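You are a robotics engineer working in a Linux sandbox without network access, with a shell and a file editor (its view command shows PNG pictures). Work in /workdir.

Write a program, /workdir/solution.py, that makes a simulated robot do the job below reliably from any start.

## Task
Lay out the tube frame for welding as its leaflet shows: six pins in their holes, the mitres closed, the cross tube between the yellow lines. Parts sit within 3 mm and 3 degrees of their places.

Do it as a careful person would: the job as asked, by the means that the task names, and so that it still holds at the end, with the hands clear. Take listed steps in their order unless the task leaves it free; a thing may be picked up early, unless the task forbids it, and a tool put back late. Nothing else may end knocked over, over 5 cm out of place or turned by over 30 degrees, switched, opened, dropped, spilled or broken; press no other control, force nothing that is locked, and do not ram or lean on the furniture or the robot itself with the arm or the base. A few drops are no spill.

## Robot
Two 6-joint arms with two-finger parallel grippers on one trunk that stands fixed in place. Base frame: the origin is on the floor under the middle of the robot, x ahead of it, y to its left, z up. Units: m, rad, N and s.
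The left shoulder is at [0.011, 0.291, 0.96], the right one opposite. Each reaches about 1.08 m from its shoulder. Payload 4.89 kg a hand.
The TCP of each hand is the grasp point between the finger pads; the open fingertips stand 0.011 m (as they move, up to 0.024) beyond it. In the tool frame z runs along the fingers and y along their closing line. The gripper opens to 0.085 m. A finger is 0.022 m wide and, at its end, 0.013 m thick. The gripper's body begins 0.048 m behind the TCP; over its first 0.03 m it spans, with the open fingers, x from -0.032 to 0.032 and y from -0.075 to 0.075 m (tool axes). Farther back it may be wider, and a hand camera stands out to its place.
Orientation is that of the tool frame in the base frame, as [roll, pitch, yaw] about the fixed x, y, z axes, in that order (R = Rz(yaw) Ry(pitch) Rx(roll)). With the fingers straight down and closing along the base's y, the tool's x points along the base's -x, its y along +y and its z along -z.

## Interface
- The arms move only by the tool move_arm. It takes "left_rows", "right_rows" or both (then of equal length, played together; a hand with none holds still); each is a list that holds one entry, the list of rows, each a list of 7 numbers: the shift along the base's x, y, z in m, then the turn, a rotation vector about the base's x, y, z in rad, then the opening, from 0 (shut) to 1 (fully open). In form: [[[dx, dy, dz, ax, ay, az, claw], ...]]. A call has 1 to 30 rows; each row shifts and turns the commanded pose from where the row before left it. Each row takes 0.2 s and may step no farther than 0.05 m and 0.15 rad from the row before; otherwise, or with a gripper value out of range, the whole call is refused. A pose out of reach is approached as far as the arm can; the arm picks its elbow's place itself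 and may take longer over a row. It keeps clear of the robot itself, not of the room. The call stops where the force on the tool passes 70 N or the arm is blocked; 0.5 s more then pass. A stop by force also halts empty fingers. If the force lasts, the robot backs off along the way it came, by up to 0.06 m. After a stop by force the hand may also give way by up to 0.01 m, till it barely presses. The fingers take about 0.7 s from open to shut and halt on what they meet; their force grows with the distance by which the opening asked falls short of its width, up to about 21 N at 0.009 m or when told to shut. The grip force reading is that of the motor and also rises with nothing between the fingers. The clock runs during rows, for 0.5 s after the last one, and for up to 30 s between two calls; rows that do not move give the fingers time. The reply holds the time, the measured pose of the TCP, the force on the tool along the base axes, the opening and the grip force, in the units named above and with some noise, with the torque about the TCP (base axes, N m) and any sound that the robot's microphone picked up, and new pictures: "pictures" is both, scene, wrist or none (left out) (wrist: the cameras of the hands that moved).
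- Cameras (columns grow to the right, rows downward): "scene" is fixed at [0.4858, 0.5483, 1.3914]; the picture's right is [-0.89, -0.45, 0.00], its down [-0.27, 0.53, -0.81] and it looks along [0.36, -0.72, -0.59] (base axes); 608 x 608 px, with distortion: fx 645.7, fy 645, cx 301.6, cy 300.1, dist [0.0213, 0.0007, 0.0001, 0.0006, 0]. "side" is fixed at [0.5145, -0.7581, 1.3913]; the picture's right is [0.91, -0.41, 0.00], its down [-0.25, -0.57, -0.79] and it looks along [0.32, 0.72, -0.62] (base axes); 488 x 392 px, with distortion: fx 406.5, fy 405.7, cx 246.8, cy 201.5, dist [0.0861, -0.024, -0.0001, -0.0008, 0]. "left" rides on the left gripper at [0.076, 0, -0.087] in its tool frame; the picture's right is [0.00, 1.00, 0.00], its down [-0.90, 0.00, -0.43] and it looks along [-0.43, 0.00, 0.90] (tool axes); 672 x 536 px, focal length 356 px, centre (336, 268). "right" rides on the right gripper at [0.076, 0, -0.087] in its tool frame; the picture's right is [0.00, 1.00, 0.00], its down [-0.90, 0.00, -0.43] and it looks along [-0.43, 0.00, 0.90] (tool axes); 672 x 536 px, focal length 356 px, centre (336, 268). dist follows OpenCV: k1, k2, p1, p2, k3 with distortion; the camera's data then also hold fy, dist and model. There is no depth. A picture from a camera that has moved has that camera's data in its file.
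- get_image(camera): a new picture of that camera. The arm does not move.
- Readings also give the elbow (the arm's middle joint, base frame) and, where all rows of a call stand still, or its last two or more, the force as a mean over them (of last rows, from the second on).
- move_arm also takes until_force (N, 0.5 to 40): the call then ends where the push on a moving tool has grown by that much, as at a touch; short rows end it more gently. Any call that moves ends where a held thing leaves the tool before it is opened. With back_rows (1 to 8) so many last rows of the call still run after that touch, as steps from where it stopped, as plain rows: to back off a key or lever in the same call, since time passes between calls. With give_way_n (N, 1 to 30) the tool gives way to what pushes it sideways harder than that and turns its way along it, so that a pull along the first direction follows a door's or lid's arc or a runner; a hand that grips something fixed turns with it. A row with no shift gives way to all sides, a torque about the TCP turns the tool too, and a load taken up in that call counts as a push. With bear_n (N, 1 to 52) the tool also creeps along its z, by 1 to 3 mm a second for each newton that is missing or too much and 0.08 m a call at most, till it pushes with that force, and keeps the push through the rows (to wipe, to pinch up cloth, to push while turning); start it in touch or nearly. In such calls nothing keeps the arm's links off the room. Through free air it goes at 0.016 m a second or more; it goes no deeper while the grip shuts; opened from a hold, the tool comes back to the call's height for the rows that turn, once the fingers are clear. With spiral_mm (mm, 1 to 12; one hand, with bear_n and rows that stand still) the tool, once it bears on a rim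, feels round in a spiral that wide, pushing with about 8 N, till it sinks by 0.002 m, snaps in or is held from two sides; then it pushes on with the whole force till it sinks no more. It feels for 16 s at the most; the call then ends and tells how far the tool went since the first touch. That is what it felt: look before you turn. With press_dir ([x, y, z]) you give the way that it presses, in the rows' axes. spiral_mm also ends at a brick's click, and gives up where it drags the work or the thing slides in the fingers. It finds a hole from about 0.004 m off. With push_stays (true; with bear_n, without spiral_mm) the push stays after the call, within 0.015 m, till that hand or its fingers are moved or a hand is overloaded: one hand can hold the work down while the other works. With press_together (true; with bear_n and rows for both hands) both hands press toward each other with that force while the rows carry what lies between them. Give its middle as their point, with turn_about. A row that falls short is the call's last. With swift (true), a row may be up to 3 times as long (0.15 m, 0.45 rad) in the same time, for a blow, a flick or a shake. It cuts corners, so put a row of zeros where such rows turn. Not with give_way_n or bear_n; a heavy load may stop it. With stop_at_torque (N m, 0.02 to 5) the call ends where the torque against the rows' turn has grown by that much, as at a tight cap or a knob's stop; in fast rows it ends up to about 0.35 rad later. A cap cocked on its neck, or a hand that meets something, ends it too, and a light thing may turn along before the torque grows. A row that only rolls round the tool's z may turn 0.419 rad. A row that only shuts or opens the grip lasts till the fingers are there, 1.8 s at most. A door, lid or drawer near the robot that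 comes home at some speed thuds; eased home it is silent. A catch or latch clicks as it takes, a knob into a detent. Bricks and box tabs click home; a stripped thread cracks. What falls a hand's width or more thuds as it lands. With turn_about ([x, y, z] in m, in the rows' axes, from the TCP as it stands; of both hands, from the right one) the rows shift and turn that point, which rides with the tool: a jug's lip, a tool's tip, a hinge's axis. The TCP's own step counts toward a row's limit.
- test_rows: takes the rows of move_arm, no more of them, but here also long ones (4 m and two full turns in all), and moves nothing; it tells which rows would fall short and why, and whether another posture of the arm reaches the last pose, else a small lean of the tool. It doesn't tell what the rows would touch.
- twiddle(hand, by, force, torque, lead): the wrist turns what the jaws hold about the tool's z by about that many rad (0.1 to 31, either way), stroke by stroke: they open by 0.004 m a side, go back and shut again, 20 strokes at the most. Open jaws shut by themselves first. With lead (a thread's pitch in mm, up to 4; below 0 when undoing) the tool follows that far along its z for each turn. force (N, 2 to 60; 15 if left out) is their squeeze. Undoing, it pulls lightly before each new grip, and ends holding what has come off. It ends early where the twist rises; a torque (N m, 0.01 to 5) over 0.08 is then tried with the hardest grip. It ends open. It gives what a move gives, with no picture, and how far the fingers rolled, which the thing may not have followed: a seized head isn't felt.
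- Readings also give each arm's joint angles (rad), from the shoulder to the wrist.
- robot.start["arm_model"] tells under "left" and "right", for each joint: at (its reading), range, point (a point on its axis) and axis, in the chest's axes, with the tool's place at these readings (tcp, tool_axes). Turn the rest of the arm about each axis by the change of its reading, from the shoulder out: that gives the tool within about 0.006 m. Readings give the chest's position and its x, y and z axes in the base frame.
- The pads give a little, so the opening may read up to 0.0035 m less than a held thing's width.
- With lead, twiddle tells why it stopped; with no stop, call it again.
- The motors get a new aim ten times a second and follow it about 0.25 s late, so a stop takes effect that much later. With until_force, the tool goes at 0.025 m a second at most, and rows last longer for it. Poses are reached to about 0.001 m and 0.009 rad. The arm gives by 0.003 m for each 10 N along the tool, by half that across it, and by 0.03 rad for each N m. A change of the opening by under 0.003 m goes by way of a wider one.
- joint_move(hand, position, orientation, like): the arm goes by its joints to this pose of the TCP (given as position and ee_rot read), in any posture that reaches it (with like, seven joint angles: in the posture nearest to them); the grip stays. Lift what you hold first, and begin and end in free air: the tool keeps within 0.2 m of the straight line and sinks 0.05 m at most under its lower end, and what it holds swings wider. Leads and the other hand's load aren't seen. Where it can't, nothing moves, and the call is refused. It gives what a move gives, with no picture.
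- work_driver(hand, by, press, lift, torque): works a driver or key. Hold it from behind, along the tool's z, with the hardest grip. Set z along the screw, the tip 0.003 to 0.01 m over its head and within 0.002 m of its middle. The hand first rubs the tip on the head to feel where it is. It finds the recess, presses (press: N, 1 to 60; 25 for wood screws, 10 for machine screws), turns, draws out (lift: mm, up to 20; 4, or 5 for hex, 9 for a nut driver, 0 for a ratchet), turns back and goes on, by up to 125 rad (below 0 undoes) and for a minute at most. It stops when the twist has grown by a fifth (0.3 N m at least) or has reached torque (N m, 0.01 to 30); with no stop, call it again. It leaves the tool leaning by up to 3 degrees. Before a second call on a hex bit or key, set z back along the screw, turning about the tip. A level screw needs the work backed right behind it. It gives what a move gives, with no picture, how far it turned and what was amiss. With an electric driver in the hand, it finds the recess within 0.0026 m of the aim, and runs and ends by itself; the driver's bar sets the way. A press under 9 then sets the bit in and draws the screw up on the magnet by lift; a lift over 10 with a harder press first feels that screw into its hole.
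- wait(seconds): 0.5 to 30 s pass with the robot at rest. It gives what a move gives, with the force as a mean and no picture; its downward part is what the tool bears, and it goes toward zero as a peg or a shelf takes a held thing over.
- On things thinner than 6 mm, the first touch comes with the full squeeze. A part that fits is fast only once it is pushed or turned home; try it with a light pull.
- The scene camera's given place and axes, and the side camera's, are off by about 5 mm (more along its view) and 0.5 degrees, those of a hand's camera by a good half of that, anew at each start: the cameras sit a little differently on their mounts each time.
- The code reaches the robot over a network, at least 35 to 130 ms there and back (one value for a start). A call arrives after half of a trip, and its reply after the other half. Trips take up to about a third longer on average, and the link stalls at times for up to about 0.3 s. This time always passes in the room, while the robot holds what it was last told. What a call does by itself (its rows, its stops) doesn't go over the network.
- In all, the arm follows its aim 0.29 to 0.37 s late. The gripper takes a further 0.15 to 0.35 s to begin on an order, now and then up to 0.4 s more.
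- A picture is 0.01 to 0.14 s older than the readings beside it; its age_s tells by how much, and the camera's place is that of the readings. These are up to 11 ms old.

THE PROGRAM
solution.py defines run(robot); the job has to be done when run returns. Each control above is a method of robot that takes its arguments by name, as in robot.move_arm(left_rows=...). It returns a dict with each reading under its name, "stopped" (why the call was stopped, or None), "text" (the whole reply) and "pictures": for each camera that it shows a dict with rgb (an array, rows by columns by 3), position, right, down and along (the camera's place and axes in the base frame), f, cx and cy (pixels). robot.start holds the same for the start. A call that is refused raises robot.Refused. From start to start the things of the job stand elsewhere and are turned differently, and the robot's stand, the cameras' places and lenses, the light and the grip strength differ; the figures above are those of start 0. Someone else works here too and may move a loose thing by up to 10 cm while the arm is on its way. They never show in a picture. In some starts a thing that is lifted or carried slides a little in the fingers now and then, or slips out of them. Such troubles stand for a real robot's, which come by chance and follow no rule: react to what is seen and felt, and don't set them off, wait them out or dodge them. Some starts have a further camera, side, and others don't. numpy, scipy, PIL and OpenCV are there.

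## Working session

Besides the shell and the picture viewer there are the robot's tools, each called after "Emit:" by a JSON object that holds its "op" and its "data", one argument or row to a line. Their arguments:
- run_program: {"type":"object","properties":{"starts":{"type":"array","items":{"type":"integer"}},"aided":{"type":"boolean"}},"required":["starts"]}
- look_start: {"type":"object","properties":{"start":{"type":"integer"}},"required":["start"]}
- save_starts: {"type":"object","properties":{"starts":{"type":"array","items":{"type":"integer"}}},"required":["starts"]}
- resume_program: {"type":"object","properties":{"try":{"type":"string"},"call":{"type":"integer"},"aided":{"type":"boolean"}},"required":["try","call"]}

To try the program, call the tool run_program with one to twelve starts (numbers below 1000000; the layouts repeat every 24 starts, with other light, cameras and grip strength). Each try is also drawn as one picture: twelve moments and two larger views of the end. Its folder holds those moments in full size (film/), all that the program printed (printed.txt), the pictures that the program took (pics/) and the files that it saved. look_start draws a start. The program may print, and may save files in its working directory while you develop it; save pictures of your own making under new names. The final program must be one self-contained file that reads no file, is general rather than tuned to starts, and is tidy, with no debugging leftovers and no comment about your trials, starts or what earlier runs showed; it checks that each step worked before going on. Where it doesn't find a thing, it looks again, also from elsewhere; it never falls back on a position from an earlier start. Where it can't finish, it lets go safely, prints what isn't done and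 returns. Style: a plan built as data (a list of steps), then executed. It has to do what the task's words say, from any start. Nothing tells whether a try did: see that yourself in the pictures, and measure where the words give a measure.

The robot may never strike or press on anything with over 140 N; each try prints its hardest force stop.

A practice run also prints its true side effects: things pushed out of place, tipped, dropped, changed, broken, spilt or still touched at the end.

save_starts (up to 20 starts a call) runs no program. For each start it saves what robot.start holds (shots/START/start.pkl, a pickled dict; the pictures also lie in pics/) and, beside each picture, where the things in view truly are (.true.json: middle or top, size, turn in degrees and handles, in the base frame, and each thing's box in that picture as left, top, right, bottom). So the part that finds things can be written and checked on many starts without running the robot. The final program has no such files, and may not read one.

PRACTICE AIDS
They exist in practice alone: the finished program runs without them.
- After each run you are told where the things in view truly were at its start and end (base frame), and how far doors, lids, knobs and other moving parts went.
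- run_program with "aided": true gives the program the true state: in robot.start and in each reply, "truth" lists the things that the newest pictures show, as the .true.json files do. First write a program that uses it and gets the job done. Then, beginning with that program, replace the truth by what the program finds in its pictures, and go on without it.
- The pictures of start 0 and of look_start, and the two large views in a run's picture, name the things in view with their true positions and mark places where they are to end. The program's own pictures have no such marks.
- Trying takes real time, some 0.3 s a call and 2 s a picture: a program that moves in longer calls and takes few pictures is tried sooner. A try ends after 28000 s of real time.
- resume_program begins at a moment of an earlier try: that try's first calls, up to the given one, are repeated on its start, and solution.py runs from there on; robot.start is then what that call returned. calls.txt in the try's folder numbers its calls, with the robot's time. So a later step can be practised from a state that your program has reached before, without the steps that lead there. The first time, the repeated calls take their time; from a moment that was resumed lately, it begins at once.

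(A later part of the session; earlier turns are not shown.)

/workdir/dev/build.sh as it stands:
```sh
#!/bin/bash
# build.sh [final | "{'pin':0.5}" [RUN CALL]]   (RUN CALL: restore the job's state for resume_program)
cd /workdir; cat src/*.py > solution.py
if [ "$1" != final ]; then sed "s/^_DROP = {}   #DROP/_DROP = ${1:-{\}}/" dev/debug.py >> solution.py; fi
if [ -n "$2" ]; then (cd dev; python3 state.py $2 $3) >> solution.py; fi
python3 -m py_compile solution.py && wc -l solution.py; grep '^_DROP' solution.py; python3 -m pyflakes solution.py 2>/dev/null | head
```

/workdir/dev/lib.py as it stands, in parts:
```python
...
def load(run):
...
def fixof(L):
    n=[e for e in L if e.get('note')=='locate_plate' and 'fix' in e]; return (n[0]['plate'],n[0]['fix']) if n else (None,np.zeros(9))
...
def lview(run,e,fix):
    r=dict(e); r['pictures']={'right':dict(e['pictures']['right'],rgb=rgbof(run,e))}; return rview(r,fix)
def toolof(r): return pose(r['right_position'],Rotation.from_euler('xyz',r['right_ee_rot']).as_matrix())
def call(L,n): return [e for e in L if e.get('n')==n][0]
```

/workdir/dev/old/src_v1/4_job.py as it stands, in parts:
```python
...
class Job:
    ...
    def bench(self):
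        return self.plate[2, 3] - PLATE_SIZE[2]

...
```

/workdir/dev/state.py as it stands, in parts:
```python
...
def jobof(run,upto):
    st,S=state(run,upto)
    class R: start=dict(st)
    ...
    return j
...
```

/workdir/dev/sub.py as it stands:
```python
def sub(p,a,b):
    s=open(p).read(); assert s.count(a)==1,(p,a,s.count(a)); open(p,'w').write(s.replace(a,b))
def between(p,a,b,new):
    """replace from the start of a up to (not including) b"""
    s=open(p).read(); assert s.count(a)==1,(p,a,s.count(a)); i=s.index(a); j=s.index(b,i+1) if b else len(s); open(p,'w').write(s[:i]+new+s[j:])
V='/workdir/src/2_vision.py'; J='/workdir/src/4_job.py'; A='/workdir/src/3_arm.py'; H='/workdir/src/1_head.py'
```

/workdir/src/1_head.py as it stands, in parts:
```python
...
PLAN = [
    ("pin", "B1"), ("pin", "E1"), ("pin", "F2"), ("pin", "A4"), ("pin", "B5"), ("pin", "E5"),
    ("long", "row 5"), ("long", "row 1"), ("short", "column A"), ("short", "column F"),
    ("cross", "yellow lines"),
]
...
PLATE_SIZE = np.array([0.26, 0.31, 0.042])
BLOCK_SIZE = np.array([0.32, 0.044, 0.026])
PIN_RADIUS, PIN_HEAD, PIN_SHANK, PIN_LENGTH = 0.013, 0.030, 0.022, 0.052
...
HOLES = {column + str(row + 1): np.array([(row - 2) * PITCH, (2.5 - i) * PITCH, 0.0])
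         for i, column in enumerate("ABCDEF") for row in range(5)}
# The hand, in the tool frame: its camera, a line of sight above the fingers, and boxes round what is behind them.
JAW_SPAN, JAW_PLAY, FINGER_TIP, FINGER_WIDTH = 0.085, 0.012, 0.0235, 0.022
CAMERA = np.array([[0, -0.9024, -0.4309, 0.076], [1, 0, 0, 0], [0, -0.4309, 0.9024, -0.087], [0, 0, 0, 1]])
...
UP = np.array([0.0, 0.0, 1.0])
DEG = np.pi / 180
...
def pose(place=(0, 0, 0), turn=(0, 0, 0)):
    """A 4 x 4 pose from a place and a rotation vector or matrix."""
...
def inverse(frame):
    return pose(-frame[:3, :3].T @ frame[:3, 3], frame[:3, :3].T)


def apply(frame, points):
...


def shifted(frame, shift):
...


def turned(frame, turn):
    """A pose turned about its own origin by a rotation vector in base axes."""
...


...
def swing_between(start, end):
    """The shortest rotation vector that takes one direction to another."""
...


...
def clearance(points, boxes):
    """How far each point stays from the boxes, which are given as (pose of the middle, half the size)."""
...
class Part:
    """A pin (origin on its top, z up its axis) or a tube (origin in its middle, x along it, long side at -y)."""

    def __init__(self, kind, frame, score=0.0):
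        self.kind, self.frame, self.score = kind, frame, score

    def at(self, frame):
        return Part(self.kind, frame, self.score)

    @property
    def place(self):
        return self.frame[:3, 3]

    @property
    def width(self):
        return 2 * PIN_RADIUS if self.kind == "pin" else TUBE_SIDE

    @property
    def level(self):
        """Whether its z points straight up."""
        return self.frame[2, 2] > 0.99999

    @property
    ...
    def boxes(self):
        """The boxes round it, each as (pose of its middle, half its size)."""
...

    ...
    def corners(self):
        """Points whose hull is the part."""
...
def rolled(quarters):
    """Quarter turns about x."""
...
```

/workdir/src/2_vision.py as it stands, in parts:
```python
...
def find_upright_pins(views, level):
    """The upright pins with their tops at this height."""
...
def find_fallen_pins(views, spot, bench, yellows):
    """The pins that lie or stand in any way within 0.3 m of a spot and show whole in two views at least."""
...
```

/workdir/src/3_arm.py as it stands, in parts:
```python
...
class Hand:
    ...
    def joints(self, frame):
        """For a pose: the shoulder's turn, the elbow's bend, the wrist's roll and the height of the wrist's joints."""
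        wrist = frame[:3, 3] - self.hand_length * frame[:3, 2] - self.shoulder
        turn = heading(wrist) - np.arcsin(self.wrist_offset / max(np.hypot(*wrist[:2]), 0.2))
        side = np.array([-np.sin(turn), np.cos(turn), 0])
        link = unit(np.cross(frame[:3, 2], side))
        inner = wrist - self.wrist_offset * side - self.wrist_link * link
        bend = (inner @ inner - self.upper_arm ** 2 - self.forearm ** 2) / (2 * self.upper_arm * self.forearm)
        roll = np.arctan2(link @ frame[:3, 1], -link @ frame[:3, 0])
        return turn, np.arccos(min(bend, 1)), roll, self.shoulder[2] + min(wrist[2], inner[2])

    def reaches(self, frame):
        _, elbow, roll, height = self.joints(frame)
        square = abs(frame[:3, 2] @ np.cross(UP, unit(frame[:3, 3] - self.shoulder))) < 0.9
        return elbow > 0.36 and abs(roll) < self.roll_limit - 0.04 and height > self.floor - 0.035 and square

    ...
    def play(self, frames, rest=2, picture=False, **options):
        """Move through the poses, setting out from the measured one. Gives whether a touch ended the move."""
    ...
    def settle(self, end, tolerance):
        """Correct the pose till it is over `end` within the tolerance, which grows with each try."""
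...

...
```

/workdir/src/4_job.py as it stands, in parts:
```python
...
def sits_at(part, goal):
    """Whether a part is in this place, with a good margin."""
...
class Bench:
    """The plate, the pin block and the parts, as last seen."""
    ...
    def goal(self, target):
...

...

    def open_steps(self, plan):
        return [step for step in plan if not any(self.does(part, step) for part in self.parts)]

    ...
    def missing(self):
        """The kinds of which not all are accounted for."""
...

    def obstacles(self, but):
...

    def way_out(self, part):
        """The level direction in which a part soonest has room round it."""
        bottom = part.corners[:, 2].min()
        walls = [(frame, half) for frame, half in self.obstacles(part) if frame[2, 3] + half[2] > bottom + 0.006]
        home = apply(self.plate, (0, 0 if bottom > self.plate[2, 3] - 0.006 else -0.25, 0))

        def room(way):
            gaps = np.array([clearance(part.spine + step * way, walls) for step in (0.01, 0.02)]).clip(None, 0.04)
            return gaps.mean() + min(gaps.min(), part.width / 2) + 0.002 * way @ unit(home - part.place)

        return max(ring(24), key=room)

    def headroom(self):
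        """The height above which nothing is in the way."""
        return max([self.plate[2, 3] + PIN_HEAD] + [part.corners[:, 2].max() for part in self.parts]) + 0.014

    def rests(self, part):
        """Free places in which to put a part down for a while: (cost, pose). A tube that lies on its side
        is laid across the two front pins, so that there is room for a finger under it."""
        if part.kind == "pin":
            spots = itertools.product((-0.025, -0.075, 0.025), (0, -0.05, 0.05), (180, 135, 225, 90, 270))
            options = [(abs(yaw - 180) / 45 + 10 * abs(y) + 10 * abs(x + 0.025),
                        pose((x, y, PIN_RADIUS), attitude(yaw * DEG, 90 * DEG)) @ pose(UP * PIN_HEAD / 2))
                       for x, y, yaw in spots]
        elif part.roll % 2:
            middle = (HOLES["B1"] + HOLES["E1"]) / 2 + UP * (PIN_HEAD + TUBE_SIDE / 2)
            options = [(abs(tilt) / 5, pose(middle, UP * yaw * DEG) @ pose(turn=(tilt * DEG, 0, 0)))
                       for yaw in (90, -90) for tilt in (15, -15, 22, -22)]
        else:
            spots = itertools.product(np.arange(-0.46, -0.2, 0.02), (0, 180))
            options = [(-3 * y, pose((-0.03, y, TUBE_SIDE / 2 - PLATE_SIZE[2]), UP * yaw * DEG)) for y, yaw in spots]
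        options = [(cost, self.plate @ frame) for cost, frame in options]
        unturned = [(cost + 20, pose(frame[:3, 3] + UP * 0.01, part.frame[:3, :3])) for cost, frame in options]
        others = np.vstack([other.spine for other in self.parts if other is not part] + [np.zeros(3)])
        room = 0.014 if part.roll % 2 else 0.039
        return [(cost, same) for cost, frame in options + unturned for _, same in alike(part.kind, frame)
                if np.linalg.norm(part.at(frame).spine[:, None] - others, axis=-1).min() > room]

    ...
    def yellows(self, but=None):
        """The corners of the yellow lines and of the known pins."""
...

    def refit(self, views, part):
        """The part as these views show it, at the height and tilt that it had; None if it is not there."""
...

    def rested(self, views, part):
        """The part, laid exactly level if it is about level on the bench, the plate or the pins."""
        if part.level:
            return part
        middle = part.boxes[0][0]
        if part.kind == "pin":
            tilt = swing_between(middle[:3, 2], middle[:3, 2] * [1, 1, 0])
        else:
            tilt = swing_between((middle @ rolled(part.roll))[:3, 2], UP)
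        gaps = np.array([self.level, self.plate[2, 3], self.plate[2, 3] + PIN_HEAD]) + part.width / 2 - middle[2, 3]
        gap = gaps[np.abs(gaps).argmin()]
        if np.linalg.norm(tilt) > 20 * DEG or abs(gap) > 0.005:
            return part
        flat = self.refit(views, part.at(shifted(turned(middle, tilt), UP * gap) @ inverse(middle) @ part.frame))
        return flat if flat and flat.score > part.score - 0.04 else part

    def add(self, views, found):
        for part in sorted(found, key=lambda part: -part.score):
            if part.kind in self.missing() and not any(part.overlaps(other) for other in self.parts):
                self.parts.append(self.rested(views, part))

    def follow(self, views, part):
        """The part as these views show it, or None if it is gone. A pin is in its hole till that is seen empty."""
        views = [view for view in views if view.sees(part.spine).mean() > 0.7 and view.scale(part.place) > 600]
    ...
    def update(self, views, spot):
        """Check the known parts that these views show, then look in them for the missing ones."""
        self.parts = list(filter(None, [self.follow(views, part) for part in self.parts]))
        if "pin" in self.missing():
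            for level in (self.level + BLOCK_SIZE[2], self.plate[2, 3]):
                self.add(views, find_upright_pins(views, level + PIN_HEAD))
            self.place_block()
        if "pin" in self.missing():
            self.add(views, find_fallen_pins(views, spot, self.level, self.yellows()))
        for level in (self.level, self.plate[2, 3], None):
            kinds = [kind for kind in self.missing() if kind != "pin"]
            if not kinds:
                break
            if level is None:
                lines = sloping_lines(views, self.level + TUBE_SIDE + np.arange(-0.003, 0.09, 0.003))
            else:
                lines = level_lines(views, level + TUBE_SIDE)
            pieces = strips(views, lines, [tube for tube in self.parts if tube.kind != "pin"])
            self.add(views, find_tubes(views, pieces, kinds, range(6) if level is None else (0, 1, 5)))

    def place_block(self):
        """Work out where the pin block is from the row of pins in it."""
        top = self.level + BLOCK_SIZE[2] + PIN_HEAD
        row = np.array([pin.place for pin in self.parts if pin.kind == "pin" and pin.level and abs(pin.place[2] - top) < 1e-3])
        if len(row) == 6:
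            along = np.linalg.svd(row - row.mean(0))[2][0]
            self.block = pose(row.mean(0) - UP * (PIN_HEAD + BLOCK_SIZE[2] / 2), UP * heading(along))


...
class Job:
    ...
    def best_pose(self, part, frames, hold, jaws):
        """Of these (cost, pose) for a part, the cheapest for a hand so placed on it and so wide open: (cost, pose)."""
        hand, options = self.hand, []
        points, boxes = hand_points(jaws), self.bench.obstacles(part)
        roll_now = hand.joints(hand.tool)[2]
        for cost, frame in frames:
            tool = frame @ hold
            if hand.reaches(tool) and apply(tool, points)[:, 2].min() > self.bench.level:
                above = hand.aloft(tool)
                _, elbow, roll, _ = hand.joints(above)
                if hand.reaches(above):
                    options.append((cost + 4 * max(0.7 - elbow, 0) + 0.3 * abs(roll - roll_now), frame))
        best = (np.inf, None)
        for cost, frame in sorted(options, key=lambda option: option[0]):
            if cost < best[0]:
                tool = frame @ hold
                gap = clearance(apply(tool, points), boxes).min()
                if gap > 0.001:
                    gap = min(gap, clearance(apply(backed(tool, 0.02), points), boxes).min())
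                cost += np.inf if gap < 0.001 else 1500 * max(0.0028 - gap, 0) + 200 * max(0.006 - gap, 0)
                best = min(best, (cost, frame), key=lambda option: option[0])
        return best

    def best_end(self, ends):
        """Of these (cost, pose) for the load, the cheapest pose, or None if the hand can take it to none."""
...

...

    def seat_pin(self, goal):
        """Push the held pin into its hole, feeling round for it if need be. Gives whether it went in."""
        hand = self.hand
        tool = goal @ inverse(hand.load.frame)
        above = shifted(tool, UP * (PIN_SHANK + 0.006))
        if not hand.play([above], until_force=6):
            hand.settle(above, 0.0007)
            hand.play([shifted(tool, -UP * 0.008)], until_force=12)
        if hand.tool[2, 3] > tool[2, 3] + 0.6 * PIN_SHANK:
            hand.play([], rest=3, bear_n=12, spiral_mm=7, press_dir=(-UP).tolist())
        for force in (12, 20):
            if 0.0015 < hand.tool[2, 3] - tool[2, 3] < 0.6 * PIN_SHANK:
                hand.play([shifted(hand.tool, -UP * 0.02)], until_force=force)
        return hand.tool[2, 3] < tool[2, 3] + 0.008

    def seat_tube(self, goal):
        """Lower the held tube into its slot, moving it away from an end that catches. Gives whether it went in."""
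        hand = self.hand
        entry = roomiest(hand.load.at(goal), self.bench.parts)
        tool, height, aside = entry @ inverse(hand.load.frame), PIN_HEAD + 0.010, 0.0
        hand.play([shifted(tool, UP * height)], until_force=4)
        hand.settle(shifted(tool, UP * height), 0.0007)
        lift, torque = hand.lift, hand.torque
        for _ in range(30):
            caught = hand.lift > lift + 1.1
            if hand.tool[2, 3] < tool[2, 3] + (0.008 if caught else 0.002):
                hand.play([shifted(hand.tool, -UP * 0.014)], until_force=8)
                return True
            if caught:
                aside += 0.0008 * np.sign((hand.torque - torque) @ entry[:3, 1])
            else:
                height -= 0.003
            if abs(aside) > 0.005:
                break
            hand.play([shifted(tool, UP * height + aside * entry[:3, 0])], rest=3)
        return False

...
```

View /workdir/runs/018_start101/film.png

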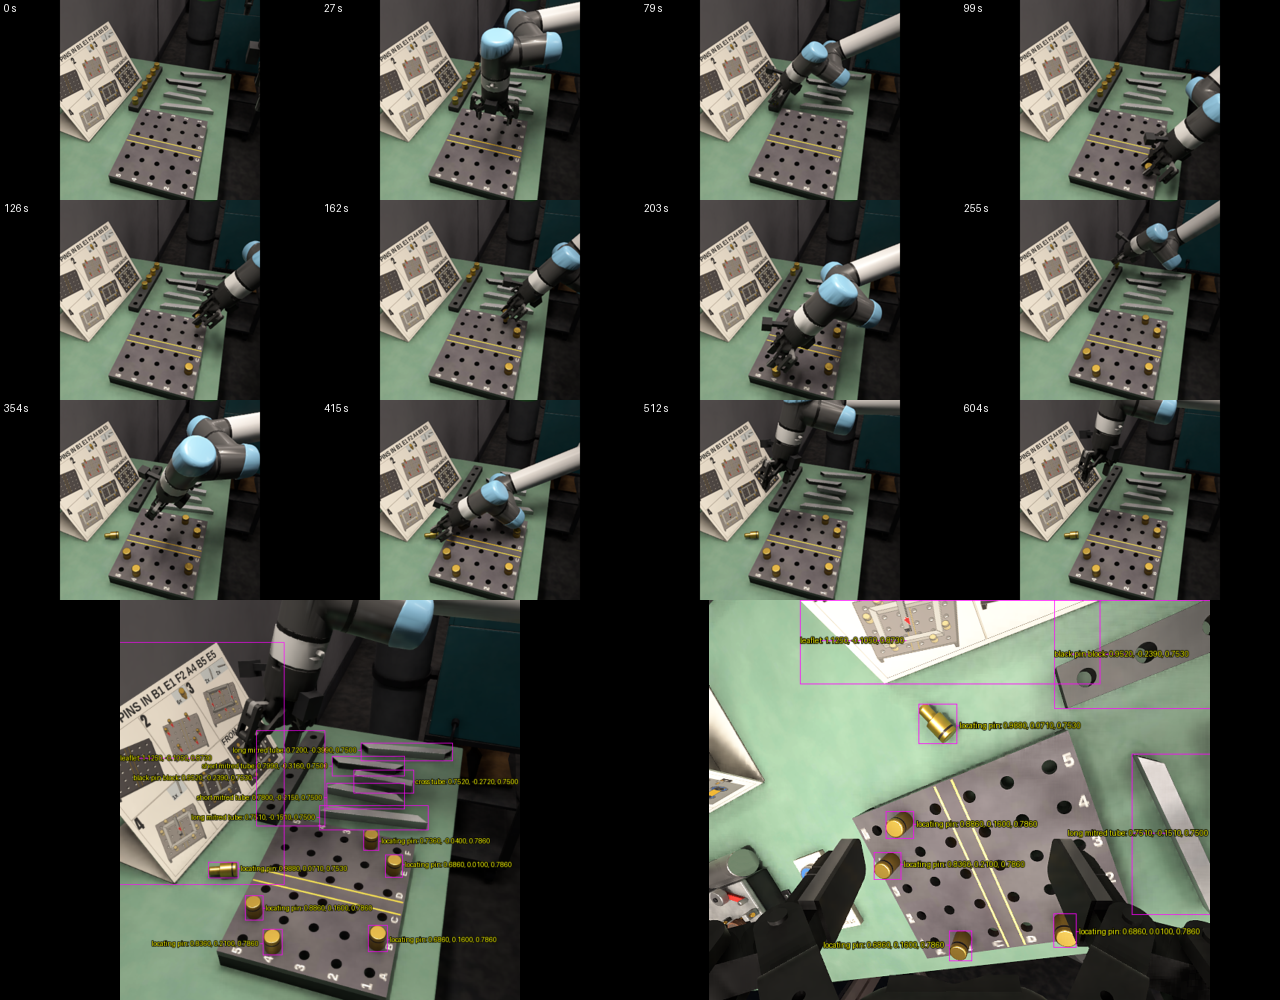

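```bash
cd /workdir/dev; cat > e.py <<'EOF'
from sub import *
between(J,'    def seat_pin(','    def seat_tube','''    def seat_pin(self, goal):
        """Push the held pin into its hole, feeling round for it if need be. Gives whether it went in.

        A pin that has slid down in the fingers is home while the hand is still higher than planned."""
        hand = self.hand
        tool = goal @ inverse(hand.load.frame)
        above, entered = shifted(tool, UP * (PIN_SHANK + 0.006)), tool[2, 3] + PIN_SHANK - 0.005
        if not hand.play([above], until_force=6):
            hand.settle(above, 0.0007)
            hand.play([shifted(tool, -UP * 0.008)], until_force=12)
        if hand.tool[2, 3] > entered:
            hand.play([], rest=3, bear_n=12, spiral_mm=7, press_dir=(-UP).tolist())
        for force in (12, 20):
            if tool[2, 3] + 0.0015 < hand.tool[2, 3] < entered:
                hand.play([shifted(hand.tool, -UP * 0.02)], until_force=force)
        return hand.tool[2, 3] < entered

''')
between(J,'    def rested(','    def add(','''    def rested(self, views, part):
        """The part, set exactly level or upright if it is about so, at a height at which something bears it."""
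        if part.level:
            return part
        middle, top = part.boxes[0][0], self.plate[2, 3]
        heights = np.array([self.level, top, top + PIN_HEAD]) + part.width / 2
        if part.kind != "pin":
            tilt = swing_between((middle @ rolled(part.roll))[:3, 2], UP)
        elif abs(middle[2, 2]) < 0.7:
            tilt = swing_between(middle[:3, 2], middle[:3, 2] * [1, 1, 0])
        else:
            tilt = swing_between(middle[:3, 2], UP * np.sign(middle[2, 2]))
            heights = np.array([self.level, self.level + BLOCK_SIZE[2], top, top + PIN_SHANK]) + PIN_HEAD / 2
        gap = min(heights - middle[2, 3], key=abs)
        if np.linalg.norm(tilt) > 25 * DEG or abs(gap) > 0.006:
            return part
        guess = part.at(shifted(turned(middle, tilt), UP * gap) @ inverse(middle) @ part.frame)
        found = self.refit(views, guess)
        if part.kind == "pin" and guess.level:
            return found or guess
        return found if found and found.score > part.score - 0.04 else part

''')
sub(J,'''            for level in (self.level + BLOCK_SIZE[2], self.plate[2, 3]):
                self.add(views, find_upright_pins(views, level + PIN_HEAD))
            self.place_block()
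        if "pin" in self.missing():
            self.add(views, find_fallen_pins(views, spot, self.level, self.yellows()))
''','''            pins = find_upright_pins(views, self.plate[2, 3] + PIN_HEAD)
            self.add(views, [pin for pin in pins if any(sits_at(pin, self.goal(hole)) for hole in HOLES)])
            pins = find_upright_pins(views, self.level + BLOCK_SIZE[2] + PIN_HEAD)
            self.add(views, [pin for pin in pins if not self.on_plate(pin)])
        if "pin" in self.missing():
            self.add(views, find_fallen_pins(views, spot, self.level, self.yellows()))
        self.place_block()
''')
sub(J,'''    def open_steps(''','''    def on_plate(self, part):
        return (np.abs(apply(inverse(self.plate), part.place)[:2]) < PLATE_SIZE[:2] / 2).all()

    def open_steps(''')
sub(J,'''        bottom = part.corners[:, 2].min()
        walls = [(frame, half) for frame, half in self.obstacles(part) if frame[2, 3] + half[2] > bottom + 0.006]
        home = apply(self.plate, (0, 0 if bottom > self.plate[2, 3] - 0.006 else -0.25, 0))
''','''        walls = [(frame, half) for frame, half in self.obstacles(part) if frame[2, 3] + half[2] > part.bottom + 0.006]
        home = apply(self.plate, (0, 0 if self.on_plate(part) else -0.25, 0))
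''')
sub(J,'''        unturned = [(cost + 20, pose(frame[:3, 3] + UP * 0.01, part.frame[:3, :3])) for cost, frame in options]
''','''        rise = UP * (part.place[2] - part.bottom - part.width / 2)
        unturned = [(cost + 20, pose(frame[:3, 3] + rise, part.frame[:3, :3])) for cost, frame in options]
''')
sub(H,'''    @property
    def spine(self):''','''    @property
    def bottom(self):
        return self.corners[:, 2].min()

    @property
    def spine(self):''')
sub(J,"for part in self.parts]) + 0.014","for part in self.parts]) + 0.017")
sub(J,'''        row = np.array([pin.place for pin in self.parts if pin.kind == "pin" and pin.level and abs(pin.place[2] - top) < 1e-3])
''','''        row = np.array([part.place for part in self.parts if part.kind == "pin" and abs(part.place[2] - top) < 0.006])
''')
# wrist
sub(A,'''        """For a pose: the shoulder's turn, the elbow's bend, the wrist's roll and the height of the wrist's joints."""''','''        """For a pose: the shoulder's turn, the elbow's bend, the wrist's roll and points along the wrist's links."""''')
sub(A,'''        return turn, np.arccos(min(bend, 1)), roll, self.shoulder[2] + min(wrist[2], inner[2])
''','''        links = np.vstack([wrist, inner + np.outer((-0.02, 0.03, 0.08, self.wrist_offset), side)])
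        return turn, np.arccos(min(bend, 1)), roll, self.shoulder + links
''')
sub(A,"_, elbow, roll, height = self.joints(frame)","_, elbow, roll, links = self.joints(frame)")
sub(A,"and height > self.floor - 0.035 and square","and links[:, 2].min() > self.floor - 0.038 and square")
sub(J,'''                gap = clearance(apply(tool, points), boxes).min()
''','''                wrist_gap = clearance(hand.joints(tool)[3], boxes).min() - WRIST_RADIUS
                gap = min(wrist_gap, clearance(apply(tool, points), boxes).min())
''')
sub(H,"JAW_SPAN, JAW_PLAY, FINGER_TIP, FINGER_WIDTH = 0.085, 0.012, 0.0235, 0.022","JAW_SPAN, JAW_PLAY, FINGER_TIP, FINGER_WIDTH, WRIST_RADIUS = 0.085, 0.012, 0.0235, 0.022, 0.055")
EOF
python3 e.py; ./build.sh; cat > t_first.py <<'EOF'
from lib import *
for run in sys.argv[1:]:
    st,L=load(run); plate,fix=fixof(L); b=Bench(plate); t0=time.time()
    vs=[lview(run,call(L,n),fix) for n in (10,11,12)]
    b.update(vs,apply(plate,(0,-0.35,0)))
    print(run,round(time.time()-t0),[(p.kind,p.level,np.round(p.place*1000,1).tolist()) for p in b.parts if p.kind=='pin'],len(b.parts),b.block is not None)
EOF
python3 t_first.py 018_start101; python3 - <<'EOF'
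from state import *
run='018_start100'; st,L=load(run); j=jobof(run,60); plate,fix=fixof(L); b=j.bench
b.parts=[p for p in b.parts if not (p.kind=='pin' and abs(p.place[1]+0.316)<0.01)]
b.update([lview(run,call(L,n),fix) for n in (92,93,94)],np.array([0.836,0.21,0.82])); print(b.parts[-1].place,b.open_steps(PLAN)[:2])
for run,n in (('018_start100',85),('018_start101',111)):
    st,L=load(run); j=jobof(run,n-26); e=call(L,n); j.hand.tool=toolof(e); j.hand.load=Part('pin',e['load']); j.hand.grip=0.026
    r=j.best_end(j.bench.rests(j.hand.held)); print(r)
EOF
```

```text
1490 solution.py
_DROP = {}
018_start101 19 [('pin', np.True_, [947.1, -318.8, 796.2]), ('pin', np.True_, [949.4, -265.3, 796.2]), ('pin', np.True_, [951.7, -212.0, 796.2]), ('pin', np.True_, [953.6, -158.1, 796.2]), ('pin', np.True_, [955.8, -105.1, 796.2]), ('pin', np.True_, [943.9, -372.6, 796.2])] 11 True
[0.8359 0.2104 0.8119] [('pin', 'B5'), ('pin', 'E5')]
[[ 0.9846 -0.1737 -0.0211  0.7459]
 [ 0.1734  0.9847 -0.015   0.085 ]
 [ 0.0234  0.0111  0.9997  0.8331]
 [ 0.      0.      0.      1.    ]]
[[ 0.9473 -0.3201 -0.0147  0.7459]
 [ 0.3199  0.9474 -0.0109  0.0849]
 [ 0.0174  0.0056  0.9998  0.8334]
 [ 0.      0.      0.      1.    ]]
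```

```bash
cd /workdir; ls runs/018_start111 runs/018_start111/film; cat runs/018_start111/printed.txt; du -sh runs; df -h /workdir | tail -1; cd dev; python3 log.py 018_start111 0 300 notes | cut -c1-200 | grep -v "lay .* None"; python3 log.py 018_start102 0 300 notes | cut -c1-200 | grep -v "lay .* None"
```

```text
runs/018_start111:
calls.txt
film
film.png
log.pkl
pics
printed.txt
solution.py

runs/018_start111/film:
00_0s.png
01_28s.png
02_77s.png
03_103s.png
04_133s.png
05_169s.png
06_216s.png
07_271s.png
08_337s.png
09_419s.png
10_529s.png
11_651s.png
Looking again, because the part is no longer where it was.
The frame is laid out.
1.8G	runs
/dev/vda        252G  3.4G   78G   5% /
10   # locate_plate  -> None [786.0 85.0 782.2]h-0.02
13   # update 65s n=11 gone:  new: pin1.00 pin1.00 pin1.00 pin1.00 pin1.00 pin1.00 short0.88 long0.87 cross0.86 long0.86 short0.81
212   # lay short column F -> Failed('the part is no longer where it was') 
217   # update 1s n=11 gone:  new: short[676.9 -393.9 750.2]h-1.2/t0.0(0.87)
285   # update 0s n=11 gone:  new: 
10   # locate_plate  -> None [785.9 85.0 782.9]h-0.02
13   # update 59s n=11 gone:  new: pin1.00 pin1.00 pin1.00 pin1.00 pin1.00 pin1.00 short0.86 cross0.84 short0.83 long0.82 long0.82
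117 303s carry/travel [781.9 -88.1 878.0] y348 l20 F[-0.2 -0.6 0.1] o0.0 STOP stopped in row 8 (right hand): the held thing left the tool; the comma PIC
117   # lay long row 5 -> Failed('the part slipped out of the fingers') 
122   # update 3s n=11 gone:  new: long[757.0 -126.8 750.9]h-173.2/t0.0(0.84)
292   # update 0s n=11 gone:  new: 
```

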